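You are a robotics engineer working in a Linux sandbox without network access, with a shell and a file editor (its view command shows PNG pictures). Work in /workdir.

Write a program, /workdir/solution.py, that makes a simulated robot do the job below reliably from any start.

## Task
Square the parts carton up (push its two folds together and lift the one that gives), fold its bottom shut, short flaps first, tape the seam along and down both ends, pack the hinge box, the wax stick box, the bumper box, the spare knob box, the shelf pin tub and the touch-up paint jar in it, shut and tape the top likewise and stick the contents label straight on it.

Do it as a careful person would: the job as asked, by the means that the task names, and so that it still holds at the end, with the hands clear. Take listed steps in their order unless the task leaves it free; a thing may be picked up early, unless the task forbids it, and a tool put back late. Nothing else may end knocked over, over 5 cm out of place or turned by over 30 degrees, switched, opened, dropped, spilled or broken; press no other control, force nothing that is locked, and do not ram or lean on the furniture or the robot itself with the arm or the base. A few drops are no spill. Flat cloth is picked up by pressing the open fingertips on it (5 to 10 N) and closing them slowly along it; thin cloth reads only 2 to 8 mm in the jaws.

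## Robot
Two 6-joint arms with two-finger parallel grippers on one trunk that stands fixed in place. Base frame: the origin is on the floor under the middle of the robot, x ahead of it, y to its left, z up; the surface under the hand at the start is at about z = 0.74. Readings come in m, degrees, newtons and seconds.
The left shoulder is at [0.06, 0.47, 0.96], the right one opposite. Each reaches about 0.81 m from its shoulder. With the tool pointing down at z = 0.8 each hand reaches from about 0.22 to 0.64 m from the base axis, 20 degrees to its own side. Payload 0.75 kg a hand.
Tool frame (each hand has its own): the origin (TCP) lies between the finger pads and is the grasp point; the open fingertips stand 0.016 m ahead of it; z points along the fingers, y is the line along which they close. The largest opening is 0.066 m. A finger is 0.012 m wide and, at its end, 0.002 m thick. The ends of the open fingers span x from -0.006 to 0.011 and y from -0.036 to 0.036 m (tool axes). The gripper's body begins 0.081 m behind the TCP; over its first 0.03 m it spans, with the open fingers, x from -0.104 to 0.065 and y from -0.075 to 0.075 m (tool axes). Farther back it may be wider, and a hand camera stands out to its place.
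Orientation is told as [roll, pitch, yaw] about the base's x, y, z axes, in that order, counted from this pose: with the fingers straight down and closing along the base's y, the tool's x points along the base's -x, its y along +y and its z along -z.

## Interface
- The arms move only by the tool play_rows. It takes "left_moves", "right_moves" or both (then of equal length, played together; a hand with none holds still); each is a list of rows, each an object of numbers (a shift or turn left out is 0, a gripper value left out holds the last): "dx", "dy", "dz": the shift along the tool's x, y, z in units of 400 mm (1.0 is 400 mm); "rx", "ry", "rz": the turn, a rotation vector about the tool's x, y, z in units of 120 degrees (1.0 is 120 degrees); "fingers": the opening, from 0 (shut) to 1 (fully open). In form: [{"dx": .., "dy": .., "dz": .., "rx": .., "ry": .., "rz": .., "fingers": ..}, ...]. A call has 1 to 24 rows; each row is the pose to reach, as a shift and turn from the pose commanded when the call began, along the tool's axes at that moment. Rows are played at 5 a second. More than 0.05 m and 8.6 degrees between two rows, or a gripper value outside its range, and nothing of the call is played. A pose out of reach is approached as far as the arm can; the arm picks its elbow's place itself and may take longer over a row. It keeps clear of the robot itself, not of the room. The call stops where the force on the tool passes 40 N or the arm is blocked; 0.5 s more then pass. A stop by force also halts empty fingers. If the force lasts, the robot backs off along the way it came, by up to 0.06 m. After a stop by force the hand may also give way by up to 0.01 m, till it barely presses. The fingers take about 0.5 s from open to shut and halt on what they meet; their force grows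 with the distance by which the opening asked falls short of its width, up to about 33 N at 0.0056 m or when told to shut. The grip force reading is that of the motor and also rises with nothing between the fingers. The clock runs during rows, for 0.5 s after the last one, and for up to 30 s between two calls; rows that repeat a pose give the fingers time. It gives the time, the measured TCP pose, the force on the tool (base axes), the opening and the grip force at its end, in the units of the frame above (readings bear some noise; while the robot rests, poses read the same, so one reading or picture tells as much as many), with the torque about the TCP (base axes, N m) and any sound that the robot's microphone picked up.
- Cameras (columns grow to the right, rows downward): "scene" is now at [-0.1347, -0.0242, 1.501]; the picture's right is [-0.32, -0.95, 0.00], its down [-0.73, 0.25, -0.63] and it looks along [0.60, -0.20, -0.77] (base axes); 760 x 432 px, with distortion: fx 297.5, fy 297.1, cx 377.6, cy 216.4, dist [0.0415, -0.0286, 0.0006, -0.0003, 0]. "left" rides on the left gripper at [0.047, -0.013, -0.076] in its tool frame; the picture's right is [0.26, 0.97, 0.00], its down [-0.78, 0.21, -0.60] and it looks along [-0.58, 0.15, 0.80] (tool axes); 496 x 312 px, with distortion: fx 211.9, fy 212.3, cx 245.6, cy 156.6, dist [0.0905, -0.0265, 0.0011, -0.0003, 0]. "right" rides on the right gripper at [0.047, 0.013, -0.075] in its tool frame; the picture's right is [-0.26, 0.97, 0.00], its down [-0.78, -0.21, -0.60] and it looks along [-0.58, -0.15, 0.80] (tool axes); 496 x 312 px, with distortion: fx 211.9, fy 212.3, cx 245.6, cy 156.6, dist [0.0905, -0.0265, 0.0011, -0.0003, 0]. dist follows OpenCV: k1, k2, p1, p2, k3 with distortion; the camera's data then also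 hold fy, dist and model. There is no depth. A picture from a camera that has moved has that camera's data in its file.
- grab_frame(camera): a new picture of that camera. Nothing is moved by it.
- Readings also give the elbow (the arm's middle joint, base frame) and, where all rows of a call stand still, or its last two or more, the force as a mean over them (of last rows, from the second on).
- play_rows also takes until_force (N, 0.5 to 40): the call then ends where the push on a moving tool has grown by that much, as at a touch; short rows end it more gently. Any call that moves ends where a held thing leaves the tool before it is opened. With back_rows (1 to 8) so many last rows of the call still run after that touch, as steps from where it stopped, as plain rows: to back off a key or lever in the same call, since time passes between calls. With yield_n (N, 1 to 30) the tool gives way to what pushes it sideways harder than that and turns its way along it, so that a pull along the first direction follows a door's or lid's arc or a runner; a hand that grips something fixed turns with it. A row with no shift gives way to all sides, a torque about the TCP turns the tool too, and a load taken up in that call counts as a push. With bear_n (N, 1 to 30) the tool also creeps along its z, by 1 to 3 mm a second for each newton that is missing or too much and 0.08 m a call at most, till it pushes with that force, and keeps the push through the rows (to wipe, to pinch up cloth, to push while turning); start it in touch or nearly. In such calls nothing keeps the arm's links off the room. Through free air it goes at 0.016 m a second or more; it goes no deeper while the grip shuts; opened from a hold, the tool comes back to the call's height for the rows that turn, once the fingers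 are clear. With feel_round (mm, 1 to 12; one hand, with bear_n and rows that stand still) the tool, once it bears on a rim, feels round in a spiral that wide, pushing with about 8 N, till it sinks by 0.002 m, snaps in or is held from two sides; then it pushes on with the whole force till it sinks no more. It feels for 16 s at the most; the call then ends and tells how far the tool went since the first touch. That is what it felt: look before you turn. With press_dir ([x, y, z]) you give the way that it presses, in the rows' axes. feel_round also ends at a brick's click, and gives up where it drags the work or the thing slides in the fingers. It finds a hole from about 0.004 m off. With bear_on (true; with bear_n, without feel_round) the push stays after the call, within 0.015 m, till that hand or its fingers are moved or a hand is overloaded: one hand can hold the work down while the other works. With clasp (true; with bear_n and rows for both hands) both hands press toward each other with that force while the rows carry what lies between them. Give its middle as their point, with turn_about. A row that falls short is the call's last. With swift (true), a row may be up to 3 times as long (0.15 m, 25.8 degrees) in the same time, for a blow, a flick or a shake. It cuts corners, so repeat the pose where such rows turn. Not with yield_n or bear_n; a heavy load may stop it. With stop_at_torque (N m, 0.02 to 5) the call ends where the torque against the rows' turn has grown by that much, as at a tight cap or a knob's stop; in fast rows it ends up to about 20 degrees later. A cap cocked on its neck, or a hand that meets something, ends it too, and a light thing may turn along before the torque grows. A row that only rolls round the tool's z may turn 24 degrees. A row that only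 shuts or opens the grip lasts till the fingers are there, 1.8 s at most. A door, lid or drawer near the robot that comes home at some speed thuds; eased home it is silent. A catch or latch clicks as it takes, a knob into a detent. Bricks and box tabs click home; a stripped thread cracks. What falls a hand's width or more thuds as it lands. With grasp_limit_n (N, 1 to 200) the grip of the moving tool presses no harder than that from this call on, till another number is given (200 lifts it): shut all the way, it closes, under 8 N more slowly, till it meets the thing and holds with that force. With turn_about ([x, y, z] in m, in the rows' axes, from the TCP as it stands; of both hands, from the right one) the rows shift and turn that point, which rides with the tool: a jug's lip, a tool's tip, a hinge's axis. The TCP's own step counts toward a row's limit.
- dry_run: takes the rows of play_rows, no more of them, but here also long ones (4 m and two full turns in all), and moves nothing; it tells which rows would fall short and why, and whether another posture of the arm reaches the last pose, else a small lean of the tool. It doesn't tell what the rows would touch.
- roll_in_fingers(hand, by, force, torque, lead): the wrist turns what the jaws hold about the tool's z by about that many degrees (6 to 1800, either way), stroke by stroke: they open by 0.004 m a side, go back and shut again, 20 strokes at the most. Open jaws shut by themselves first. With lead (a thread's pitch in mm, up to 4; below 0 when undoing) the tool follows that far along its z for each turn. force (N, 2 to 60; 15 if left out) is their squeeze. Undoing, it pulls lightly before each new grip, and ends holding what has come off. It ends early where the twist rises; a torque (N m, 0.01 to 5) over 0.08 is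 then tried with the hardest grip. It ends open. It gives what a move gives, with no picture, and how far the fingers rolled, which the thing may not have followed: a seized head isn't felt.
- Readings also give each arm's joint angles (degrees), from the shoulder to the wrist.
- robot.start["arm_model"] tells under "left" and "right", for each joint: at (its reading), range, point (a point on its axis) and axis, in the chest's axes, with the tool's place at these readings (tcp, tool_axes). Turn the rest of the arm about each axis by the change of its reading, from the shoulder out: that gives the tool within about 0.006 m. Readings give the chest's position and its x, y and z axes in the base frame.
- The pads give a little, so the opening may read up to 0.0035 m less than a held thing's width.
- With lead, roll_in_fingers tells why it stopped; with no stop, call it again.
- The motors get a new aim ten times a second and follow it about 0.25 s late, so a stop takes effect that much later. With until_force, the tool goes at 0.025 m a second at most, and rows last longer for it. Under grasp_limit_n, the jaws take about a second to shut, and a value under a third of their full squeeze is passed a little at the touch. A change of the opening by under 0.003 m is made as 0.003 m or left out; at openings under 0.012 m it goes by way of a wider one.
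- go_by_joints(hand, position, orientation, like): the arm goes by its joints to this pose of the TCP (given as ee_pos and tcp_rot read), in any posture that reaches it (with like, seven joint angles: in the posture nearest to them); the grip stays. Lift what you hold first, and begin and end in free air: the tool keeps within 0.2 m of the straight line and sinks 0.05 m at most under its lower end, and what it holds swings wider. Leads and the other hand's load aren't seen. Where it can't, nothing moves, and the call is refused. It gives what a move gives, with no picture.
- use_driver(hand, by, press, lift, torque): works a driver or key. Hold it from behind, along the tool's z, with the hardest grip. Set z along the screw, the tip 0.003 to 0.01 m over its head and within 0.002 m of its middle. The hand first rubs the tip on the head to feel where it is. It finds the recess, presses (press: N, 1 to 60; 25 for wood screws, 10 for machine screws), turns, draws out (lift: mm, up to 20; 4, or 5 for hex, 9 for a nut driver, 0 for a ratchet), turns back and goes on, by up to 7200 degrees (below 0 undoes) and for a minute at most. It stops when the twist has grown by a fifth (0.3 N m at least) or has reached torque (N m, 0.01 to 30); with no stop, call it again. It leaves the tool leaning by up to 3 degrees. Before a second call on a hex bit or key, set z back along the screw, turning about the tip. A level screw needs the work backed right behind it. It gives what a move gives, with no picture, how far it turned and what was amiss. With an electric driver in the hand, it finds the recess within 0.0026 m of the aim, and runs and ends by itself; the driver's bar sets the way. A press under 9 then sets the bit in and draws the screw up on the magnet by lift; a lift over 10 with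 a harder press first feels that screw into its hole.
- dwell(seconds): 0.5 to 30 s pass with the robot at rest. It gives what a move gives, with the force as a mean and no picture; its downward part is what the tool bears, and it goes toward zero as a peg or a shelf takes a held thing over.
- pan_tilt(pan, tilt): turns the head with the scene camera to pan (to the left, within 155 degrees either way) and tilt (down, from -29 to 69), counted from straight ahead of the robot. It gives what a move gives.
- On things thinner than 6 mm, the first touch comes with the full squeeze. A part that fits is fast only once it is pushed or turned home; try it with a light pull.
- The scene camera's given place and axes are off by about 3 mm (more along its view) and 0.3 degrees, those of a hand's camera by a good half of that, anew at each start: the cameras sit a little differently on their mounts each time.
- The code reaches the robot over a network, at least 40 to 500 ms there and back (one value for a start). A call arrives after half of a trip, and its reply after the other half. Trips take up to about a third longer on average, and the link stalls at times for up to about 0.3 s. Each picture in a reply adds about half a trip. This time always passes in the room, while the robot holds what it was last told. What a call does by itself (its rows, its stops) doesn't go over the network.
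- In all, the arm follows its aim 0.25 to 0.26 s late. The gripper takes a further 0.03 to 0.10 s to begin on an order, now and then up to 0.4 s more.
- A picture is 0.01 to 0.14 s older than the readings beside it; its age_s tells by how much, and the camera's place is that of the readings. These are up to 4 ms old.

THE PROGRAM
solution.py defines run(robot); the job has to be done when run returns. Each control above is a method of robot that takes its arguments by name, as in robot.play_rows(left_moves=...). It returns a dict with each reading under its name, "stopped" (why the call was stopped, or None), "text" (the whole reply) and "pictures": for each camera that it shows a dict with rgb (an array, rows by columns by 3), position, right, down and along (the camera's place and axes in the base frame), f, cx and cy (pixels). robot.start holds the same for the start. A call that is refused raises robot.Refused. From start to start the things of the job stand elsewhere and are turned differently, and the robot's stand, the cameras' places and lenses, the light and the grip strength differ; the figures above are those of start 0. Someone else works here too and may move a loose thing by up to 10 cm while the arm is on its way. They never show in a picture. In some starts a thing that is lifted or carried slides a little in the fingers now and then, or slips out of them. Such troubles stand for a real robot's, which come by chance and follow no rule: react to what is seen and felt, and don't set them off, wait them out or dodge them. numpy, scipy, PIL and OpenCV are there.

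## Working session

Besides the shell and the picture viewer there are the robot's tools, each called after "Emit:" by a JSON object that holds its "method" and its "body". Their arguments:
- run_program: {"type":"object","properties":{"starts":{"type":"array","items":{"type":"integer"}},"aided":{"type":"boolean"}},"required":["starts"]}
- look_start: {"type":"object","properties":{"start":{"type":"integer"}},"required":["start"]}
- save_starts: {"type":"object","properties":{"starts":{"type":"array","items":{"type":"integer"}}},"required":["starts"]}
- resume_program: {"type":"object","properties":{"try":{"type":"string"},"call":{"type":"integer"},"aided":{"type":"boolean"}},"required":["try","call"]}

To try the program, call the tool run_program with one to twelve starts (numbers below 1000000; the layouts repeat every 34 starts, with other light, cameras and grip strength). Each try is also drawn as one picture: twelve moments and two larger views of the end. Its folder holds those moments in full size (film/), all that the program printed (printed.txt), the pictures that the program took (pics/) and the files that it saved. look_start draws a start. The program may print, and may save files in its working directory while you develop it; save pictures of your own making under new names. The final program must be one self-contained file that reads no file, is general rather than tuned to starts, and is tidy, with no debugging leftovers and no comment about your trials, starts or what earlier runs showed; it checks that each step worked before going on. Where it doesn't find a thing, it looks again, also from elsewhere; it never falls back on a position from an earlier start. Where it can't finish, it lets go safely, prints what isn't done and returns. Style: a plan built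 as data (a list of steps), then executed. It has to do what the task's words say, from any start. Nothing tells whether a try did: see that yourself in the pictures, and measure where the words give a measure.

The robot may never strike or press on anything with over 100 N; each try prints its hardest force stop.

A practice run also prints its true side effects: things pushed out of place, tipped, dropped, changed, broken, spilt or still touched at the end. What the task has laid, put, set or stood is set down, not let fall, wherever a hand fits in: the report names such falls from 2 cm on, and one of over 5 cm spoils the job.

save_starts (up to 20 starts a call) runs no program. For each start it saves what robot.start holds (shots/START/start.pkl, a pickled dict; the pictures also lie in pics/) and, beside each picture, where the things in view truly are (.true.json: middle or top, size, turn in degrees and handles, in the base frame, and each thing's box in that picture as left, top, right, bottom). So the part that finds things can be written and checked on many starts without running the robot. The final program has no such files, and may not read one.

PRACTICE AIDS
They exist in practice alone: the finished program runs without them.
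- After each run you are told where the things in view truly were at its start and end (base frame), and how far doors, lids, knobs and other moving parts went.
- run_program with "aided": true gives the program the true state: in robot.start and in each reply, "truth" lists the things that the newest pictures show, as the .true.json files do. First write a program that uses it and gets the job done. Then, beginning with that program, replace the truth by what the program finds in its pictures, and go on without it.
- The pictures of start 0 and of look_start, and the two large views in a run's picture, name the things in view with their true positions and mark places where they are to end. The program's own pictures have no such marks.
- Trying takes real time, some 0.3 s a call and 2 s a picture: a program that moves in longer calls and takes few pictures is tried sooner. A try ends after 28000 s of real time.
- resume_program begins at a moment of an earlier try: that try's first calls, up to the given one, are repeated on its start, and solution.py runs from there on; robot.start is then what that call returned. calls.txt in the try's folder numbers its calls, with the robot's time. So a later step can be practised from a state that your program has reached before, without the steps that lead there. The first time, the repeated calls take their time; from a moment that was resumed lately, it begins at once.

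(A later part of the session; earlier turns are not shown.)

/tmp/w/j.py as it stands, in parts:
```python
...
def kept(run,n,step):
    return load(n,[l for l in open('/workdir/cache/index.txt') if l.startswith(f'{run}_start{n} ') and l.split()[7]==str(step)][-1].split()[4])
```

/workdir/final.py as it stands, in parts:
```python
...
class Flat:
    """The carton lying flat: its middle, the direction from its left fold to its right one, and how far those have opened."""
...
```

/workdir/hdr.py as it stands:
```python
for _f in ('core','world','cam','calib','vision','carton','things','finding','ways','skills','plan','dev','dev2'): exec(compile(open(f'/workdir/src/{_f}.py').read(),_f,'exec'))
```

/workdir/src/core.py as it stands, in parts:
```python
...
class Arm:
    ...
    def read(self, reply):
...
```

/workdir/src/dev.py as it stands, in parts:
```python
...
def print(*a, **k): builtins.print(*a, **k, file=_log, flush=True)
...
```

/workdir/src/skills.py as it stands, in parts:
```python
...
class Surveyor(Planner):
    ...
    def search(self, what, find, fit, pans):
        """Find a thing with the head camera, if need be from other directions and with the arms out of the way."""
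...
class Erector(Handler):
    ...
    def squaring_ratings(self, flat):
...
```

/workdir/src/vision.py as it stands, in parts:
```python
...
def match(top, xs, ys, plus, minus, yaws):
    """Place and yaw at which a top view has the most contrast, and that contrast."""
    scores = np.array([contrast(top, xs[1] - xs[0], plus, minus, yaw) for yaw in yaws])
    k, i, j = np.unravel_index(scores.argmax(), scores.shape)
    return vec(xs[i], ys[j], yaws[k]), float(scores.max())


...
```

View /tmp/a.png

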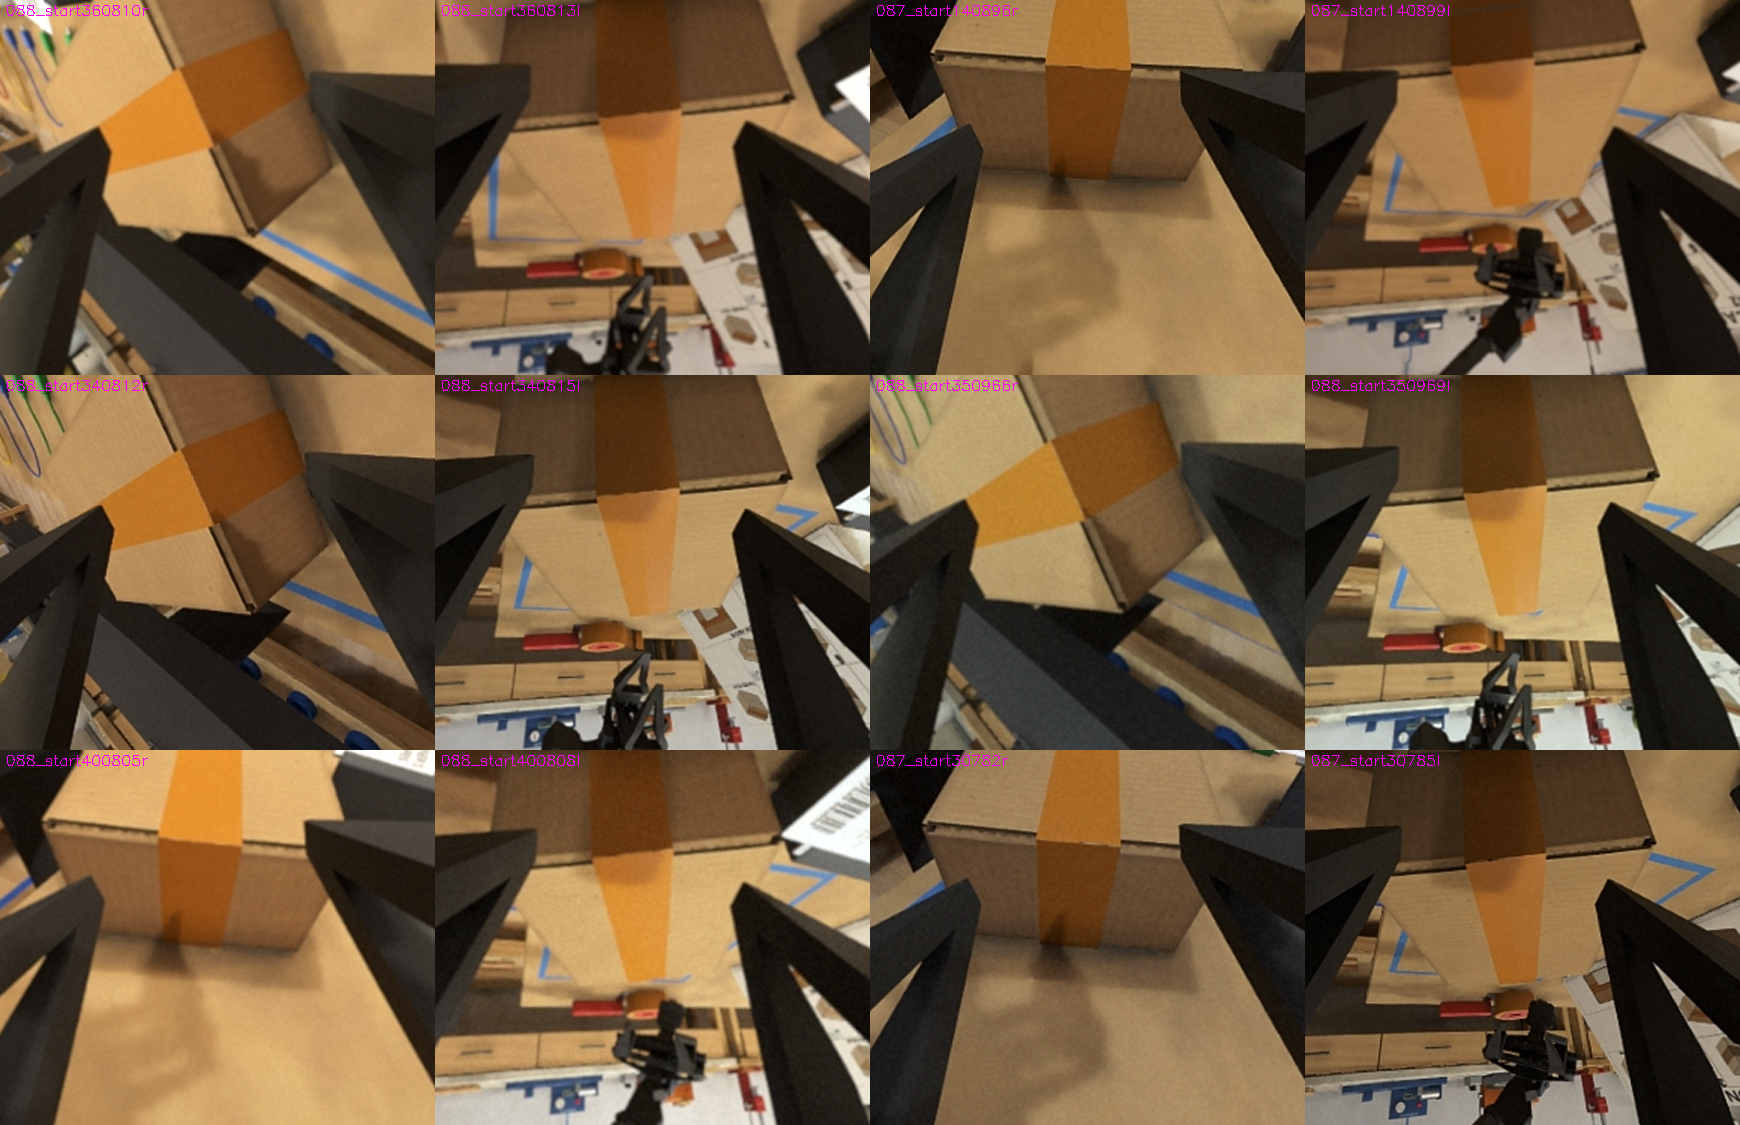

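```bash
cd /workdir && cat > /tmp/w/t54.py <<'E'
import glob,re,numpy as np
R=[]
for f in sorted(glob.glob('/workdir/runs/08[4-9]_*/log.txt')+glob.glob('/workdir/runs/09*/log.txt')):
    L=open(f).read().split('\n')
    for n,l in enumerate(L[:-2]):
        if l.startswith('  gun grip') and L[n+1].startswith('   true'):
            e=[np.array(x.split(),float) for x in re.findall(r'\[([^\]]*)\]',l)]; t=[np.array(x.split(),float) for x in re.findall(r'\[([^\]]*)\]',L[n+1])]
            nx=next((x for x in L[n+2:n+5] if re.match(r'\d+ r\(',x)),None)
            kind='ret' if nx is None else 'start' if int(re.findall(r'r\((-?\d+)',nx)[0])>140 else 'mid'
            R.append((kind,e[0][0],e[0][2],e[1][1],t[0][0],t[0][2],t[1][1],float(l.split()[-1])))
for kind in ('start','mid','ret'):
    A=np.array([r[1:] for r in R if r[0]==kind and abs(r[6])<12 and abs(r[3])<12])
    print(kind,len(A),'true piv mean/sd',A[:,5].mean().round(2),A[:,5].std().round(2),'est-true',(A[:,2]-A[:,5]).mean().round(2),(A[:,2]-A[:,5]).std().round(2),'z true',A[:,4].mean().round(4),A[:,4].std().round(4),'z est',A[:,1].mean().round(4),A[:,1].std().round(4))
    for cols in ([2],[2,1]):
        M=np.column_stack([np.ones(len(A)),A[:,cols]]); c=np.linalg.lstsq(M,A[:,5],rcond=None)[0]; print('   ',c.round(2),(M@c-A[:,5]).std().round(2),np.abs(M@c-A[:,5]).max().round(1))
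    M=np.column_stack([np.ones(len(A)),A[:,5]]); print('   z on piv',np.linalg.lstsq(M,A[:,4],rcond=None)[0].round(5))
E
python3 /tmp/w/t54.py; cat src/vision.py
```

```text
start 53 true piv mean/sd -1.4 1.59 est-true 2.18 1.02 z true 0.0047 0.0017 z est 0.0061 0.0018
    [-1.98  0.74] 0.92 2.7
    [ -1.73   0.76 -43.45] 0.92 2.6
   z on piv [0.00514 0.00035]
mid 55 true piv mean/sd -0.58 1.71 est-true 1.69 2.06 z true 0.0043 0.0028 z est 0.0046 0.0034
    [-0.98  0.36] 1.52 5.4
    [ -2.02   0.29 243.43] 1.28 3.3
   z on piv [0.00489 0.00095]
ret 50 true piv mean/sd -0.79 1.62 est-true -0.58 1.96 z true 0.0045 0.0018 z est 0.0056 0.0025
    [-0.28  0.38] 1.39 4.5
    [   0.72    0.46 -158.63] 1.35 4.3
   z on piv [0.00471 0.00028]


# ---------------------------------------------------------------- fitting shapes to pictures

# A tint is the least of some sums of a pixel's redness, blueness and lightness, counted from those of the bench, and one.
TINTS = {"blue": [(0, 2.0, 0, -0.4)], "green": [(-1.7, 0, 0, 0), (-1.7, -1.7, 0, 0)], "yellow": [(0, -1.8, 0, 0), (-2.7, -1.8, 0, 0)],
         "orange": [(3.3, 0, 0, -0.1)], "red": [(1.1, 1.1, 0, -0.15), (2.0, 0, 0, -0.3)], "grey": [(0, 4.5, 0, 0), (0, -4.5, 0, 3.0)],
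         "dark": [(0, 4.5, -0.9, -0.3), (0, -4.5, 0, 3.0)],
         "white": [(0, 4.5, 0, 0), (0, -4.5, 0, 3.0), (0, 0, 1.0, 0.7)], "wood": [(4, 0, 0, 1.3), (-4, 0, 0, 1.4), (0, 4, 0, 1.6), (0, -6, 0, 1.4)]}


class Sight(View):
    """A view that knows its colours and where the arms stand in its way."""

    def __init__(self, view, balls):
        self.__dict__.update(view.__dict__)
        self.balls, self.maps = balls, {}
        logs = np.log(cv2.GaussianBlur(self.rgb.astype(np.float32), (0, 0), 0.6) + 8)
        red, blue, light = logs[..., 0] - logs[..., 1], logs[..., 2] - logs[..., 1], logs.mean(2)
        wood = (np.abs(red - 0.24) < 0.16) & (np.abs(blue + 0.42) < 0.18) & (light > 4.4)
        usual = (0.215, -0.39, 4.95)
        self.red, self.blue, self.light = (m - (np.median(m[wood]) if wood.mean() > 0.05 else u) for m, u in zip((red, blue, light), usual))

    def balance(self, points):
        """Count the colours from those at these points, such as a carton's shaded floor."""
        pixels, self.maps = self.project(points), {}
        self.red, self.blue, self.light = (m - np.median(self.sample(m, pixels)) for m in (self.red, self.blue, self.light))

    def tint(self, name):
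        """How much each pixel has of a colour, from 0 to 1."""
        if name not in self.maps:
            sums = [a * self.red + b * self.blue + c * self.light + d for a, b, c, d in TINTS[name]]
            self.maps[name] = np.clip(np.min(sums, 0), 0, 1).astype(np.float32)
        return self.maps[name]

    def sees(self, points, blocks=()):
        """Which points lie in the picture, with neither an arm nor one of the blocks before them."""
        rays = points - self.p
        far = np.linalg.norm(rays, axis=1)
        rays = rays / far[:, None]
        centres, radii = self.balls[0] - self.p, self.balls[1] + 0.003
        along = rays @ centres.T
        hidden = ((centres ** 2).sum(1) - along ** 2 < radii ** 2) & (along > 0) & (along < far[:, None])
        seen = self.shows(self.project(points), 3) & ~hidden[:, np.linalg.norm(centres, axis=1) > radii + 0.004].any(1)
        for centre, R, half in blocks:
            ends = (np.stack([-half, half])[:, None] - (self.p - centre) @ R) / (rays @ R + 1e-12)
            enter, leave = ends.min(0).max(1), ends.max(0).min(1)
            seen &= ~((enter < leave) & (enter > 0) & (enter < far - 0.012))
        return seen


def corners(b):
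    return b[0] + (np.array([(x, y, z) for x in (-1, 1) for y in (-1, 1) for z in (-1, 1)]) * b[2]) @ b[1].T


def ring(centre, radius, axes=np.eye(3)):
    return centre + radius * np.array([heading(a) for a in range(0, 360, 20)]) @ axes.T


def outline(view, points, first=0):
    """The edges round a convex part, as pairs of indices counted from first."""
    hull = first + cv2.convexHull(view.project(points).astype(np.float32), returnPoints=False)[:, 0]
    return list(zip(hull, np.roll(hull, -1)))


def edge_points(view, points, edges, blocks=(), spacing=4.0):
    """Visible places along the edges: their weights on the points, their pixels and the edges' normals there."""
    pixels, rows, directions = view.project(points), [], []
    for a, b in edges:
        n = int(np.clip(np.linalg.norm(pixels[a] - pixels[b]) / spacing, 1, 24))
        weights = np.zeros((n, len(points)))
        weights[:, b] = (np.arange(n) + 0.5) / n
        weights[:, a] = 1 - weights[:, b]
        rows.append(weights)
        directions += [points[b] - points[a]] * n
    weights = np.vstack(rows)
    seen = view.sees(weights @ points, blocks)
    places = weights[seen] @ points
    at = view.project(places)
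    along = view.project(places + 0.01 * np.array(directions)[seen]) - at
    return weights[seen], at, along[:, ::-1] * [1, -1] / (np.linalg.norm(along, axis=1)[:, None] + 1e-9)


def edge_strength(view, tint, at, normals, offsets):
    """How much like an edge the picture is at offsets (half a pixel apart) along the normals.

    For a tint that is its fall toward the outside, for "line" a dark line, for "any" a step or line in the brightness."""
    wide = np.r_[offsets[0] - np.arange(4, 0, -1) / 2, offsets, offsets[-1] + np.arange(1, 5) / 2]
    across = at[:, None] + wide[:, None] * normals[:, None]
    image, along = view.tint(tint) if tint in TINTS else view.light, normals[:, None, ::-1] * [1, -1]
    profile = np.mean([view.sample(image, across + k * along) for k in ((-1, 0, 1) if tint in TINTS else (-2, -1, 0, 1, 2))], 0)
    step = profile[:, 2:-6] - profile[:, 6:-2]
    if tint in TINTS:
        return np.maximum(step, 0)
    line = (profile[:, :-8] + profile[:, 8:]) / 2 - profile[:, 4:-4]
    return 4 * np.tanh((np.hypot(step, line) if tint == "any" else 1.5 * np.maximum(line, 0)) / 0.6)


def fit_shape(shape, edges, x, spread, views, reaches, blocks=lambda x: ()):
    """Parameters near x for which the points shape(x) fit the pictures, and the share of their edges that is found there.

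    edges(view, points) gives pairs of a tint and its edges; reaches are the ever shorter distances searched, in metres."""
    x, first = np.array(x, float), np.array(x, float)

    def misfit(x, found):
        points = shape(x)
        return np.concatenate([((view.project(weights @ points) - at) * normals).sum(1) for view, weights, at, normals in found] + [np.zeros(0)])

    for reach in reaches:
        points, found, looked = shape(x), [], 0
        for view in views:
            span = np.ceil(2 * max(1.5, reach * view.f[0] / np.linalg.norm(points.mean(0) - view.p))) / 2
            offsets = np.arange(-span, span + 0.1, 0.5)
            for tint, pairs in edges(view, points):
                weights, at, normals = edge_points(view, points, pairs, blocks(x))
                looked += len(at)
                if len(at):
                    strength = edge_strength(view, tint, at, normals, offsets)
                    best = (strength * np.exp(-0.7 * (offsets / span) ** 2)).argmax(1)
                    near = strength ** 4 * (np.abs(offsets - offsets[best, None]) < 1.6)
                    good = strength[np.arange(len(at)), best] > 0.17
                    shift = (near @ offsets) / (near.sum(1) + 1e-12)
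                    found.append((view, weights[good], (at + shift[:, None] * normals)[good], normals[good]))
        for _ in range(4):
            off = misfit(x, found)
            slopes = np.column_stack([(misfit(x + 0.02 * step, found) - off) / 0.02 for step in np.diag(spread)])
            weighted = slopes.T / (1 + (off / max(0.7, span / 4)) ** 2)
            x -= spread * np.linalg.solve(weighted @ slopes + np.eye(len(x)), weighted @ off + (x - first) / spread)
    return x, float((np.abs(misfit(x, found)) < 1.3).sum() / max(looked, 12))


def in_and_around(view, points):
    """Pixels within the outline of the points, and in a band round it."""
    hull = cv2.convexHull(view.project(points).astype(np.float32))[:, 0]
    middle, rim = hull.mean(0), np.vstack([hull + k * (np.roll(hull, 1, 0) - hull) for k in (0, 0.33, 0.67)])
    return [middle + np.array(k)[:, None, None] * (rim - middle) for k in ((0.3, 0.55, 0.7, 0.82), (1.3, 1.5))]


def contrast(top, step, plus, minus, yaw):
    """For each place in a top view: how much higher that is at the points plus than at the points minus, turned by yaw."""
    points = np.vstack([plus, minus])
    weights = np.r_[np.full(len(plus), 1 / len(plus)), np.full(len(minus), -1 / len(minus))]
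    half = int(np.linalg.norm(points[:, :2], axis=1).max() / step) + 2
    template = np.zeros((2 * half + 1,) * 2, np.float32)
    np.add.at(template, tuple(np.round((points @ rot(Z, yaw).T)[:, :2] / step).astype(int).T + half), weights)
    return cv2.filter2D(top, -1, template, borderType=cv2.BORDER_CONSTANT)


def match(top, xs, ys, plus, minus, yaws):
    """Place and yaw at which a top view has the most contrast, and that contrast."""
    scores = np.array([contrast(top, xs[1] - xs[0], plus, minus, yaw) for yaw in yaws])
    k, i, j = np.unravel_index(scores.argmax(), scores.shape)
    return vec(xs[i], ys[j], yaws[k]), float(scores.max())


def grid(low, high, step):
    return np.arange(low[0], high[0], step), np.arange(low[1], high[1], step)


def border(size, count=16):
    """Points round a level rectangle."""
    ends = corners(block(np.zeros(3), (*size, 0)))[[0, 2, 6, 4]]
    return np.vstack([np.linspace(a, b, count, endpoint=False) for a, b in zip(ends, np.roll(ends, 1, 0))])


def peaks(image, count, apart):
    """Indices of the highest places of an image."""
    rows, columns = np.nonzero((image == ndimage.maximum_filter(image, apart)) & (image > 0.08))
    return sorted(zip(rows, columns), key=lambda at: -image[at])[:count]
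```

```bash
cd /workdir && sed -n '/^== 8/,/^== 9/p' runs/088_start34/log.txt | cut -c1-210; echo; sed -n '/^== 8/,/^== 9/p' runs/088_start39/log.txt | cut -c1-150 | head -50; for r in runs/08[78]_*; do echo $r $(sed -n '/^== 8/,/^== 9/p' $r/log.txt | grep -E "^#[0-9]+  l p" | head -1); done
```

```text
== 8 square the carton up t=382 real 391
  best 0.0127 2
  goal [ 0.378 -0.305  0.74 ] -90
#182 see flat carton at [ 0.47  -0.349] -90.0 [0.46 1.  ]
#183 see flat carton at [ 0.47  -0.349] -90.0 [0.46 1.  ]
#185 see flat carton at [ 0.47  -0.348] -90.0 err [ 0. -3.] [0.45 0.98]
#188 see flat carton at [ 0.383 -0.308] -90.1 err [ 1. -4.] [0.44 0.94]
#189 see flat carton at [ 0.383 -0.308] -90.1 err [ 1. -4.] [0.44 0.95]
#194 see flat carton at [ 0.383 -0.308] -90.1 err [ 1. -4.] [0.44 0.96]
   >> 199 ['stopped in row 5 (left hand): the force on the tool passed its limit at 40 N (the readings are from after the stop); the commanded pose is now the mea']
#200  l p[ 0.396 -0.093  0.756] e[5. 5. 5.] dq[ 0.7 -0.9  0.6  0.8  0.4 -0.5] F[-4. 12.  9.] o0.0
#200  r p[ 0.363 -0.514  0.774] e[  2. -11.   7.] dq[-1.4 -1.8  0.3 -0.3 -0.5  0.6] F[ -1. -12.   2.] o0.0659
#200  C[0.388, -0.224, 0.742] y-90 t0 lw=2 
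#202  r p[ 0.36  -0.342  0.919] e[-6. -4. -9.] dq[ 0.4  0.7  0.8 -1.5  0.4  1.1] F[ 4.  2. -0.] o0.0659
#202  C[0.387, -0.228, 0.742] y-90 t0 lw=2 
#203  C[0.387, -0.228, 0.742] y-90 t0 lw=2 
#204  r p[ 0.364 -0.216  0.871] e[-3. -6. -7.] dq[ 0.2  0.5  0.6 -1.6  0.1  1. ] F[ 3.  2. -1.] o0.0659
#204  C[0.387, -0.228, 0.742] y-90 t0 lw=2 
#206  C[0.387, -0.228, 0.742] y-90 t0 lw=2 
#207 see carton at [ 0.369 -0.308] -91.2 sh 65 fl [ 5. 22.] err [-18.   6.  30.] -1.5 sh -22.9 true 0 0 0 [0.78]
#208 see flat carton at [ 0.387 -0.316] -89.6 err [ 0. -3.] [0.43 0.97]
Trouble: the carton does not stay open
#213 see hinge box [ 2. -2.] 4 [0.91 0.95]
#213 see wax stick box [ 1. -2.] -2 [0.48 0.73]
#213 see bumper box [ 3. -0.] -0 [0.7 0.7]
#213 see spare knob box [ 2. -1.] 80 [0.72 0.83]
#213 see shelf pin tub [ 2. -2.] 0 [0.68 0.89]
#213 see touch-up paint jar [-2. -3.] 0 [0.72 0.9 ]
  best 0.0127 2
  goal [ 0.378 -0.305  0.74 ] -90
#216 see carton at [ 0.397 -0.298] -89.6 sh 48 fl [ 1. -7.] err [10. 14. 50.] -47.3 sh 48.4 true 0 [0.71]
#217 see flat carton at [ 0.387 -0.316] -89.6 [0.43 0.99]
#218 see carton at [ 0.398 -0.298] -89.6 sh 48 fl [ 3. -7.] err [10. 14. 50.] -47.3 sh 48.4 true 0 [0.69]
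#219 see flat carton at [ 0.387 -0.316] -89.6 [0.43 0.99]
#221 see carton at [ 0.398 -0.299] -89.4 sh 50 fl [ 2. -8.] err [11. 14. 49.] 0.2 sh -38.0 true 0 0 [0.76]
#222 see flat carton at [ 0.388 -0.316] -89.6 err [ 1. -3.] [0.41 0.97]
#225 see carton at [ 0.392 -0.293] -89.9 sh 50 fl [-2. -8.] err [10. 11. 50.] 0.2 sh -38.2 true 0 0 0 [0.76]
#226 see flat carton at [ 0.381 -0.307] -90.1 err [ 1. -3.] [0.46 0.97]
#227 see carton at [ 0.369 -0.298] -90.0 sh 56 fl [ 0. 17.] err [-12.   6.  42.] 0.1 sh -31.7 true 0 0 0 [0.75]
#228 see flat carton at [ 0.381 -0.307] -90.1 err [ 1. -3.] [0.46 0.97]
#232 see carton at [ 0.391 -0.293] -90.6 sh 50 fl [ 0. -9.] err [10. 12. 50.] -0.3 sh -38.3 true 0 0 0 [0.72]
#233 see flat carton at [ 0.381 -0.307] -90.1 err [ 0. -3.] [0.45 0.96]
   >> 238 ['stopped in row 5 (left hand): the force on the tool passed its limit at 40 N (the readings are from after the stop); the commanded pose is now the mea']
#239  l p[ 0.392 -0.092  0.757] e[4. 5. 7.] dq[ 0.7 -1.1  0.6  0.7  1.  -0. ] F[-7. 15.  6.] o0.0004
#239  r p[ 0.363 -0.512  0.775] e[  4. -10.   8.] dq[-1.2 -1.7  0.  -0.1 -0.1  0.2] F[ -0. -11.   3.] o0.0659
#239  C[0.385, -0.222, 0.742] y-90 t0 lw=2 
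#241  r p[ 0.357 -0.342  0.92 ] e[-7. -5. -7.] dq[ 0.4  0.2  1.1 -1.6  0.4  1. ] F[ 2.  0. -1.] o0.0659
#241  C[0.384, -0.226, 0.742] y-90 t0 lw=2 
#242  C[0.384, -0.226, 0.742] y-90 t0 lw=2 
#243  r p[ 0.36  -0.216  0.872] e[-4. -6. -7.] dq[ 0.4  0.3  0.8 -2.1  0.3  1.6] F[-4. -4. -2.] o0.0659
#243  C[0.384, -0.226, 0.742] y-90 t0 lw=2 
#245  C[0.384, -0.226, 0.742] y-90 t0 lw=2 
#246 see carton at [ 0.366 -0.307] -91.2 sh 64 fl [ 5. 21.] err [-18.   5.  31.] -1.6 sh -23.6 true 0 0 0 [0.78]
#247 see flat carton at [ 0.384 -0.314] -89.6 err [ 0. -3.] [0.43 0.98]
Trouble: the carton does not stay open
#252 see hinge box [ 2. -2.] 4 [0.9  0.95]
#252 see wax stick box [ 1. -1.] -1 [0.38 0.73]
#252 see bumper box [ 4. -0.] -0 [0.7 0.7]
#252 see spare knob box [ 2. -0.] 79 [0.73 0.84]
#252 see shelf pin tub [ 2. -2.] 0 [0.67 0.88]
#252 see touch-up paint jar [-2. -3.] 0 [0.72 0.89]
  best 0.0127 2
  goal [ 0.378 -0.305  0.74 ] -90
#255 see carton at [ 0.393 -0.298] -90.0 sh 51 fl [ -1. -11.] err [ 9. 13. 47.] -47.6 sh 50.8 true 0 [0.7]
#256 see flat carton at [ 0.384 -0.314] -89.6 [0.42 0.96]
#257 see carton at [ 0.372 -0.304] -89.5 sh 60 fl [ 2. 17.] err [-12.   7.  35.] -47.1 sh 60.1 true 0 [0.68]
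#258 see flat carton at [ 0.384 -0.314] -89.6 [0.42 0.96]
#260 see carton at [ 0.394 -0.297] -89.3 sh 49 fl [ 2. -8.] err [ 9. 14. 51.] 0.3 sh -39.0 true 0 0 [0.77]
#261 see flat carton at [ 0.384 -0.314] -89.6 err [ 0. -3.] [0.41 0.95]
#264 see carton at [ 0.39  -0.292] -90.2 sh 50 fl [-1. -9.] err [11. 10. 50.] -0.4 sh -38.1 true 0 0 0 [0.74]
#265 see flat carton at [ 0.379 -0.305] -89.9 err [ 0. -3.] [0.44 0.97]
#266 see carton at [ 0.39  -0.292] -90.2 sh 50 fl [-1. -9.] err [10. 11. 50.] -0.5 sh -38.2 true 0 0 0 [0.77]
#267 see flat carton at [ 0.379 -0.305] -89.9 err [ 0. -3.] [0.44 0.97]
#271 see carton at [ 0.39  -0.292] -90.5 sh 50 fl [  1. -10.] err [10. 11. 49.] -0.6 sh -38.0 true 0 0 0 [0.73]
#272 see flat carton at [ 0.379 -0.305] -89.8 err [ 0. -3.] [0.43 0.96]
#279  l p[ 0.392 -0.089  0.752] e[6. 7. 1.] dq[ 0.8 -0.5  0.7  0.5  0.4 -0.1] F[-2. 12. 12.] o0.0
#279  r p[ 0.361 -0.511  0.769] e[  3. -11.   2.] dq[-1.3 -0.7 -0.2 -0.3 -0.7  0.5] F[  0. -10.   1.] o0.0659
#279  C[0.378, -0.221, 0.742] y-89 t0 lw=2 
#281  r p[ 0.365 -0.341  0.931] e[ 3. -5.  3.] dq[-0.1 -0.6 -0.1 -1.9 -0.1  0.5] F[ 0. -4. 18.] o0.0659
#281  C[0.379, -0.224, 0.742] y-89 t0 lw=85 
#282  C[0.379, -0.224, 0.742] y-89 t0 lw=85 
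#283  r p[ 0.368 -0.215  0.885] e[ 5. -7.  6.] dq[-0.2 -0.9 -0.2 -2.7  0.6  1.9] F[-1. -6. 21.] o0.0659
#283  C[0.384, -0.234, 0.742] y-89 t0 lw=135 
#285  C[0.38, -0.238, 0.742] y-89 t0 lw=87 
#286 see carton at [ 0.38  -0.244] -89.3 sh 3 fl [1. 0.] err [-1. -2. -1.] -0.2 sh -0.3 true -0 0 [0.91]
KEEP 8 square the carton up time 660.4 n 286
== 9 stand the carton bottom up t=660 real 770

== 8 square the carton up t=438 real 453
  best 0.0046 326
  goal [ 0.354 -0.365  0.74 ] -84
#211 see flat carton at [ 0.425 -0.368] -98.0 [0.48 0.99]
#212 see flat carton at [ 0.425 -0.368] -98.0 [0.48 0.99]
#214 see flat carton at [ 0.425 -0.368] -98.1 err [ 2. -1.] [0.46 0.98]
#217 see flat carton at [ 0.364 -0.366] -96.9 err [ 1. -1.] [0.42 0.92]
#218 see flat carton at [ 0.364 -0.366] -97.0 err [ 1. -1.] [0.42 0.91]
#220 see flat carton at [ 0.364 -0.365] -97.0 err [ 1. -1.] [0.43 0.92]
#223 see flat carton at [ 0.358 -0.364] -87.5 err [ 2. -1.] [0.52 1.  ]
#224 see flat carton at [ 0.358 -0.364] -87.5 err [ 2. -1.] [0.52 1.  ]
#226 see flat carton at [ 0.359 -0.364] -87.4 err [ 2. -1.] [0.51 0.99]
#229 see flat carton at [ 0.358 -0.364] -87.4 err [ 2. -1.] [0.52 1.  ]
#230 see flat carton at [ 0.358 -0.364] -87.4 err [ 3. -1.] [0.52 1.  ]
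#232 see flat carton at [ 0.358 -0.364] -87.3 err [ 3. -1.] [0.51 0.98]
#235 see flat carton at [ 0.358 -0.364] -87.3 err [ 2. -1.] [0.51 1.  ]
#236 see flat carton at [ 0.358 -0.364] -87.3 err [ 2. -1.] [0.51 1.  ]
#238 see flat carton at [ 0.358 -0.364] -87.3 err [ 2. -1.] [0.51 1.  ]
#241 see flat carton at [ 0.356 -0.364] -87.2 err [ 2. -1.] [0.51 0.99]
Trouble: the flat carton does not slide to its place
#246 see hinge box [ 4. -0.] 3 [0.76 0.92]
#246 see wax stick box [ 3. -0.] 0 [0.62 0.76]
#246 see bumper box [5. 5.] 7 [0.39 0.63]
#246 see spare knob box [5. 1.] -85 [0.81 0.87]
#246 see shelf pin tub [ 4. -0.] 0 [0.83 0.98]
#246 see touch-up paint jar [ 2. -0.] 0 [0.76 0.94]
  best 0.0046 326
  goal [ 0.354 -0.365  0.74 ] -84
#249 see flat carton at [ 0.356 -0.364] -87.2 [0.54 1.  ]
#250 see flat carton at [ 0.356 -0.364] -87.2 [0.53 1.  ]
#252 see flat carton at [ 0.356 -0.364] -87.2 err [ 2. -1.] [0.51 0.98]
#255 see flat carton at [ 0.356 -0.364] -87.1 err [ 2. -1.] [0.51 0.98]
#256 see flat carton at [ 0.356 -0.364] -87.1 err [ 2. -1.] [0.51 0.98]
#258 see flat carton at [ 0.356 -0.364] -87.0 err [ 2. -1.] [0.51 0.98]
#261 see flat carton at [ 0.356 -0.364] -87.0 err [ 2. -1.] [0.51 0.99]
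#262 see flat carton at [ 0.356 -0.364] -87.0 err [ 2. -1.] [0.51 0.99]
#264 see flat carton at [ 0.356 -0.364] -87.0 err [ 2. -1.] [0.5  0.98]
#267 see flat carton at [ 0.356 -0.364] -87.0 err [ 2. -1.] [0.5  0.98]
#268 see flat carton at [ 0.356 -0.364] -87.0 err [ 2. -1.] [0.5  0.98]
#270 see flat carton at [ 0.356 -0.364] -87.0 err [ 2. -1.] [0.49 0.98]
#273 see flat carton at [ 0.357 -0.364] -87.0 err [ 2. -1.] [0.51 0.98]
#274 see flat carton at [ 0.357 -0.364] -87.0 err [ 2. -1.] [0.5  0.98]
#276 see flat carton at [ 0.357 -0.363] -87.0 err [ 2. -1.] [0.49 0.98]
#279 see flat carton at [ 0.357 -0.363] -87.0 err [ 3. -1.] [0.49 0.98]
Trouble: the flat carton does not slide to its place
#283 see hinge box [ 3. -0.] 4 [0.79 0.92]
#283 see wax stick box [ 2. -0.] 0 [0.58 0.76]
#283 see bumper box [5. 5.] 6 [0.4  0.63]
#283 see spare knob box [6. 1.] -84 [0.8  0.86]
#283 see shelf pin tub [ 4. -1.] 0 [0.83 0.97]
runs/087_start1 #362 l p[ 0.389 -0.098 0.759] e[-0. -1. 8.] dq[-0. -1.1 0.7 -1.3 0.1 2.1] F[-2. 2. 1.] o0.0
runs/087_start11 #214 l p[ 0.39 -0.092 0.752] e[13. 7. 1.] dq[ 1.2 -0.1 -0.2 1.5 0.2 -0.3] F[-0. 13. 4.] o0.0
runs/087_start12 #240 l p[ 0.397 -0.101 0.759] e[ 3. -2. 9.] dq[ 0.1 -0.6 -0.1 -0.2 -0.3 -0.3] F[-1. 4. 3.] o0.0
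runs/087_start14 #245 l p[ 0.418 -0.091 0.752] e[10. 6. 1.] dq[ 1. -0.2 0.1 0.6 -0.1 -0.2] F[-3. 12. 7.] o0.0
runs/087_start15 #223 l p[ 0.398 -0.056 0.752] e[12. 7. 1.] dq[ 1.1 -0.1 -0.2 2.1 -0. -1.3] F[-3. 15. 5.] o0.0
runs/087_start17
runs/087_start3 #238 l p[ 0.402 -0.088 0.752] e[7. 6. 1.] dq[ 0.7 -0.2 0.2 0.8 0.1 -0.2] F[-4. 12. 6.] o0.0
runs/087_start4 #251 l p[ 0.403 -0.092 0.752] e[10. 7. 1.] dq[ 1.1 -0.3 0.3 0.6 0.2 0.7] F[2. 8. 3.] o0.0
runs/087_start5 #230 l p[ 0.353 -0.129 0.753] e[1. 3. 2.] dq[ 0.1 -0.5 0.4 0.2 0.8 -0.2] F[-4. 10. 7.] o0.0
runs/087_start7 #219 l p[ 0.391 -0.088 0.752] e[12. 8. 1.] dq[ 1.2 -0.2 0. 1.4 0.2 -0.8] F[-1. 12. 5.] o0.0
runs/087_start8 #253 l p[ 0.384 -0.092 0.752] e[7. 5. 2.] dq[ 0.9 -0.3 0.1 -0.7 0.5 1.8] F[-2. 10. 6.] o0.0
runs/087_start9
runs/088_start34 #200 l p[ 0.396 -0.093 0.756] e[5. 5. 5.] dq[ 0.7 -0.9 0.6 0.8 0.4 -0.5] F[-4. 12. 9.] o0.0
runs/088_start35 #349 l p[ 0.397 -0.09 0.752] e[8. 7. 1.] dq[ 1. -0.3 0.2 1.1 0.7 -0.1] F[-1. 11. 8.] o0.0
runs/088_start36 #273 l p[ 0.387 -0.12 0.753] e[7. 5. 2.] dq[ 0.8 -0.4 0.3 0.7 0.6 -0.4] F[-1. 10. 10.] o0.0
runs/088_start37 #233 l p[ 0.404 -0.089 0.752] e[10. 7. 1.] dq[ 1. -0.2 -0.2 1.7 0.7 -0.9] F[-2. 10. 6.] o0.0
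runs/088_start38 #269 l p[ 0.397 -0.091 0.751] e[8. 7. 0.] dq[ 0.9 -0.3 0.3 1.4 0.3 -0.9] F[-4. 12. 8.] o0.0
runs/088_start39
runs/088_start40 #282 l p[ 0.379 -0.134 0.751] e[6. 6. 0.] dq[ 0.7 -0.5 0.5 0.5 0.6 0.1] F[-0. 6. 6.] o0.0
runs/088_start41 #223 l p[ 0.389 -0.09 0.752] e[11. 7. 1.] dq[ 1.2 -0.2 -0. 0.7 0.5 -0.2] F[-3. 12. 10.] o0.0
runs/088_start43 #223 l p[ 0.396 -0.031 0.752] e[9. 8. 1.] dq[ 0.9 -0.4 0.3 2.9 -0.4 -3. ] F[-4. 12. 13.] o0.0
runs/088_start45 #240 l p[ 0.394 -0.09 0.752] e[12. 8. 1.] dq[ 1.2 -0.3 0.2 0.7 -0. -0.3] F[-4. 17. 9.] o0.0
runs/088_start51 #274 l p[ 0.417 -0.089 0.752] e[8. 7. 1.] dq[ 1. -0.4 0.4 0.5 0.3 0.6] F[2. 8. 5.] o0.0
runs/088_start53 #198 l p[ 0.398 -0.083 0.752] e[12. 8. 1.] dq[ 1.3 -0.2 -0. 1.2 0.4 -0.1] F[-1. 12. 8.] o0.0
```

```bash
cd /workdir && cat /tmp/w/j.py; cat > /tmp/w/t55.py <<'E'
exec(open('/tmp/w/j.py').read())
import re,glob,builtins
P=builtins.print
g=kept('088',39,7)
P('feeder',g.feeder.middle,g.feeder.yaw,'gun',g.gun.handle,g.gun.yaw,'card',g.things['card'][0][0],g.mark)
for x,y,yaw in ((.354,-.365,-84),(.357,-.364,-87),(.354,-.35,-84),(.342,-.35,-84),(.354,-.335,-90),(.33,-.335,-90),(.342,-.38,-84)):
    P(x,y,yaw,np.round(list(g.squaring_ratings(Flat(vec(x,y,0),yaw))),4))
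for f in sorted(glob.glob('/workdir/runs/08[4-9]_*/log.txt')):
    s=open(f).read(); m=re.search(r'== 8 .*?\n(.*?)(== 9|$)',s,re.S)
    if not m: continue
    s=m[1]; gl=re.search(r'best (\S+) (\d+)\n  goal \[(.*?)\] (\S+)',s)
    if not gl: continue
    seq=[]
    for q in re.finditer(r'see flat carton at \[(.*?)\] (\S+)',s.split('Trouble')[0]):
        v=np.r_[np.array(q[1].split(),float),float(q[2])]
        if not seq or np.abs(v-seq[-1])[:2].max()>.002 or abs(v[2]-seq[-1][2])>.4: seq.append(v)
    G=np.r_[np.array(gl[3].split(),float)[:2],float(gl[4])]
    P(f.split('/')[-2],gl[1],G,' '.join('(%.0f,%.0f,%.1f)'%tuple((v-G)*[1000,1000,1]) for v in seq))
E
python3 /tmp/w/t55.py
```

```text
"""offline job from a kept state: exec, then g=load(start,time)"""
import os,sys
src=open('/workdir/mock.py').read().split("os.makedirs('/tmp/mock'")[0]; exec(src)
os.makedirs('/tmp/mock',exist_ok=True);os.chdir('/tmp/mock')
exec(open('/workdir/hdr.py').read()); import builtins; dprint=print; print=builtins.print
def load(n,t):
    os.environ['START']=str(n); return job(Mock(n,str(t)))
def kept(run,n,step):
    return load(n,[l for l in open('/workdir/cache/index.txt') if l.startswith(f'{run}_start{n} ') and l.split()[7]==str(step)][-1].split()[4])
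feeder [ 0.5226 -0.0398  0.815 ] -17.22483126352245 gun [ 0.4884 -0.6692  0.769 ] -0.2780693710735136 card [ 0.8308 -0.2201  0.87  ] [ 0.4817 -0.3452  0.74  ]
0.354 -0.365 -84 [0.0123 0.0046 0.0083 0.0086 0.0127]
0.357 -0.364 -87 [ 0.0255 -0.0037  0.0111  0.0196  0.0127]
0.354 -0.35 -84 [ 0.0123 -0.0027  0.0053  0.0082  0.0127]
0.342 -0.35 -84 [ 0.0003 -0.0003  0.0035  0.0199  0.0127]
0.354 -0.335 -90 [ 0.0308 -0.0136  0.0141  0.038   0.0127]
0.33 -0.335 -90 [ 0.009  -0.0048  0.01    0.0441  0.0127]
0.342 -0.38 -84 [ 0.0003 -0.0003  0.0099  0.0191  0.0127]
084_start18 0.0127 [  0.366  -0.305 -90.   ] (9,-127,5.6) (5,-4,0.6)
084_start2 0.0121 [  0.378  -0.335 -90.   ] (45,-91,22.3) (4,3,10.8) (3,1,6.8) (3,0,3.3) (2,1,2.7)
084_start3 0.0127 [  0.39   -0.305 -90.   ] (70,-35,9.0) (9,2,2.9) (5,2,2.4)
084_start6 0.0127 [  0.354  -0.35  -90.   ] (147,-14,-20.3) (6,-1,-3.9) (3,-2,-1.8)
085_start0 0.0127 [  0.378  -0.305 -90.   ] (90,-41,0.0) (9,-6,-4.9) (3,-1,-2.6)
085_start10 0.0127 [  0.39   -0.305 -90.   ] (82,-44,1.8) (6,-2,0.4)
085_start13 0.0127 [  0.378  -0.305 -90.   ] (90,-42,0.1) (4,-1,-0.8)
085_start16 0.0109 [  0.378  -0.335 -90.   ] (95,-31,12.6) (4,1,2.4)
085_start4 0.0127 [  0.378  -0.305 -90.   ] (92,-91,0.0) (5,-4,-1.2)
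085_start5 0.0076 [  0.402  -0.35  -72.   ] (20,-19,-26.1)
085_start8 0.0125 [  0.39   -0.305 -90.   ] (87,-54,3.9) (7,3,6.5) (4,-2,2.7)
086_start0 0.0127 [  0.378  -0.305 -90.   ] (90,-41,0.0) (9,-6,-4.8) (3,-1,-2.3)
087_start1 0.0127 [  0.39   -0.305 -90.   ] (116,-78,28.1) (5,4,10.9) (2,0,7.7) (5,0,4.4) (1,-1,2.4) (-1,28,3.4)
087_start11 0.0063 [  0.354  -0.305 -96.   ] (139,45,28.2) (4,8,13.0) (4,-3,2.9)
087_start12 0.0127 [  0.378  -0.305 -90.   ] (82,-43,-0.9) (5,-3,-0.8) (18,18,0.2)
087_start14 0.0127 [  0.39   -0.305 -90.   ] (38,-80,-4.8) (2,-1,-2.3)
087_start15 0.0091 [  0.354  -0.275 -96.   ] (117,28,6.0) (4,3,0.2)
087_start3 0.0127 [  0.39   -0.305 -90.   ] (70,-35,8.9) (8,2,2.6)
087_start4 0.0127 [  0.378  -0.305 -90.   ] (92,-91,0.0) (5,-3,-1.1)
087_start5 0.0032 [  0.402  -0.335 -72.   ] (20,-34,-26.0) (4,2,-6.9) (2,-1,-2.0)
087_start7 0.0108 [  0.354  -0.305 -96.   ] (145,26,-5.9) (8,8,8.1) (4,1,2.4)
087_start8 0.0127 [  0.378  -0.305 -90.   ] (99,-54,4.0) (5,3,7.9) (3,2,5.2) (2,-2,2.9)
087_start9 -0.0029 [  0.354  -0.275 -84.   ] (151,5,20.1) (12,8,8.0) (4,1,3.1)
088_start34 0.0127 [  0.378  -0.305 -90.   ] (92,-44,0.0) (5,-3,-0.1) (9,-11,0.4)
088_start35 0.0127 [  0.39   -0.305 -90.   ] (118,-80,28.1) (4,4,10.9) (3,2,7.8) (2,1,4.7) (3,-1,2.7)
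088_start36 0.0126 [  0.378  -0.335 -90.   ] (43,-94,22.3) (3,5,16.2) (4,2,10.3) (4,1,6.3) (4,0,2.2)
088_start37 0.0127 [  0.39   -0.305 -90.   ] (71,-37,8.9) (6,-1,2.4)
088_start38 0.0127 [  0.378  -0.305 -90.   ] (90,-91,0.0) (6,-2,0.4)
088_start39 0.0046 [  0.354  -0.365 -84.   ] (71,-3,-14.0) (10,-1,-12.9) (4,1,-3.5) (2,1,-3.2)
088_start40 0.0086 [  0.378  -0.35  -84.   ] (120,-11,-26.2) (5,-1,-5.7) (4,0,-1.7)
088_start41 0.0123 [  0.354  -0.305 -96.   ] (146,24,-5.8) (4,9,10.7) (5,1,7.6) (2,1,3.9) (2,-1,1.8)
088_start43 0.0074 [  0.39   -0.245 -90.   ] (116,-21,26.1) (3,4,8.2) (4,-4,3.5) (2,-3,3.6)
088_start45 0.0069 [  0.354  -0.305 -96.   ] (139,46,28.2) (6,10,13.2) (4,0,6.6) (5,-1,1.0) (1,0,0.7)
088_start51 0.0127 [  0.39   -0.305 -90.   ] (84,-62,-22.1) (5,-6,-15.4) (3,3,-6.5) (2,-1,-2.5)
088_start53 0.0123 [  0.354  -0.305 -96.   ] (56,60,6.5) (5,6,0.5)
```

```bash
cd /workdir && for r in runs/08[4-8]_*; do echo "$r: $(grep -E '^(Trouble|FAILED|Looking)' $r/log.txt | cut -c1-70 | uniq -c | sed 's/  */ /g; s/Trouble: //' | tr '\n' ';' | cut -c1-330)"; done; cat > /tmp/w/t56.py <<'E'
import glob,re,collections,numpy as np
W=collections.defaultdict(list)
for f in sorted(glob.glob('/workdir/runs/08[4-9]_*/log.txt')+glob.glob('/workdir/runs/09*/log.txt')):
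    name=None
    for l in open(f):
        m=re.match(r'#\d+ see (hinge box|wax stick box|bumper box|spare knob box|shelf pin tub|touch-up paint jar)',l)
        if m: name=m[1]
        m=re.match(r'  width (\S+)',l)
        if m: W[name].append(float(m[1]))
for n,w in W.items(): w=np.sort(w)*1000; print(n,len(w),w[:5].round(1),np.median(w).round(1),w[-5:].round(1))
E
python3 /tmp/w/t56.py
```

```text
runs/084_start1:  5 the touch-up paint jar is not where it was; 1 FAILED 5;
runs/084_start12:  5 the touch-up paint jar is not where it was; 1 FAILED 7;
runs/084_start18:  1 the fingers missed the spare knob box;
runs/084_start2: 
runs/084_start3:  1 the fingers missed the bumper box; 1 cannot find the carton lying on its side; 5 the right hand finds no grip on the shelf pin tub; 1 FAILED 17;
runs/084_start6:  1 the wax stick box is not where it was;
runs/085_start0:  1 the fingers missed the touch-up paint jar; 1 cannot find the carton lying on its side; 3 cannot find the flat carton; 1 FAILED 8;
runs/085_start10: 
runs/085_start11:  5 the right hand finds no grip on the wax stick box; 1 FAILED 7;
runs/085_start13: 
runs/085_start14:  3 cannot find the touch-up paint jar; 5 the left hand finds no grip on the touch-up paint jar; 1 FAILED 4;
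runs/085_start15:  5 the right hand finds no grip on the touch-up paint jar; 1 FAILED 7;
runs/085_start16: 
runs/085_start4:  4 the long flaps jam; 1 FAILED 19;
runs/085_start5:  4 the flat carton does not slide to its place; 1 FAILED 8;
runs/085_start7:  5 the fingers missed the touch-up paint jar; 1 FAILED 6;
runs/085_start8:  1 cannot find the carton lying on its side; 3 cannot find the flat carton; 1 FAILED 8;
runs/085_start9:  5 the right hand finds no grip on the wax stick box; 1 FAILED 7;
runs/086_start0: 
runs/087_start1:  1 the carton does not stay open; 1 something slipped out of the right hand; 3 cannot find the tape gun; 1 FAILED 11;
runs/087_start11:  1 the fingers missed the shelf pin tub; 1 there is no place for the carton that both hands can reach;
runs/087_start12:  1 the carton does not stay open;
runs/087_start14:  1 the fingers missed the hinge box; 1 the tape does not run along the whole seam and down both ends; 1 something slipped out of the left hand; 1 there is no place for the carton that both hands can reach;
runs/087_start15:  1 cannot find the label on the carton;
runs/087_start17:  5 the right hand finds no grip on the shelf pin tub; 1 FAILED 7;
runs/087_start3:  1 the fingers missed the bumper box;
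runs/087_start4: 
runs/087_start5: 
runs/087_start7:  1 the fingers missed the shelf pin tub;
runs/087_start8:  1 something slipped out of the left hand;
runs/087_start9:  4 the left arm cannot follow the way from [ 0.328 -0.046 0.792; 1 the left arm cannot follow the way from [ 0.327 -0.046 0.792; 1 FAILED 8;
runs/088_start34:  2 the carton does not stay open;
runs/088_start35:  1 the tape gun has turned in the fingers;
runs/088_start36: 
runs/088_start37:  1 something slipped out of the right hand; 1 the tape does not run along the whole seam and down both ends; 2 the tape gun is not back in its place; 1 cannot find the tape gun; 1 the tape gun is not back in its place; 1 FAILED 11;
runs/088_start38: 
runs/088_start39:  5 the flat carton does not slide to its place; 1 FAILED 8;
runs/088_start40: 
runs/088_start41:  1 something slipped out of the right hand; 9 cannot find the tape gun; 1 FAILED 11;
runs/088_start43:  1 something slipped out of the right hand; 4 the tape gun is not back in its place; 1 FAILED 21;
runs/088_start45:  1 something slipped out of the left hand; 1 the tape gun has turned in the fingers;
runs/088_start51:  1 the tape does not run along the whole seam and down both ends; 4 the long flaps jam; 1 FAILED 20;
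runs/088_start53:  1 the tape does not run along the whole seam and down both ends; 1 the fingers missed the wax stick box;
hinge box 70 [ 0.  43.2 43.2 43.2 43.2] 43.5 [43.6 43.6 43.6 43.7 43.7]
bumper box 79 [ 0.   0.  38.  38.  38.1] 38.2 [39.6 39.7 40.3 40.9 41.5]
spare knob box 84 [ 0.  40.9 40.9 40.9 40.9] 41.2 [45.2 45.2 45.2 45.2 48.6]
wax stick box 76 [ 0.  26.9 30.7 30.7 30.7] 30.9 [31.1 31.1 32.3 32.7 33. ]
shelf pin tub 72 [ 0.   0.  38.1 38.1 38.1] 38.5 [38.7 38.9 38.9 38.9 38.9]
touch-up paint jar 76 [ 0.  21.7 21.7 21.7 21.7] 38.5 [38.7 38.8 38.9 38.9 38.9]
```

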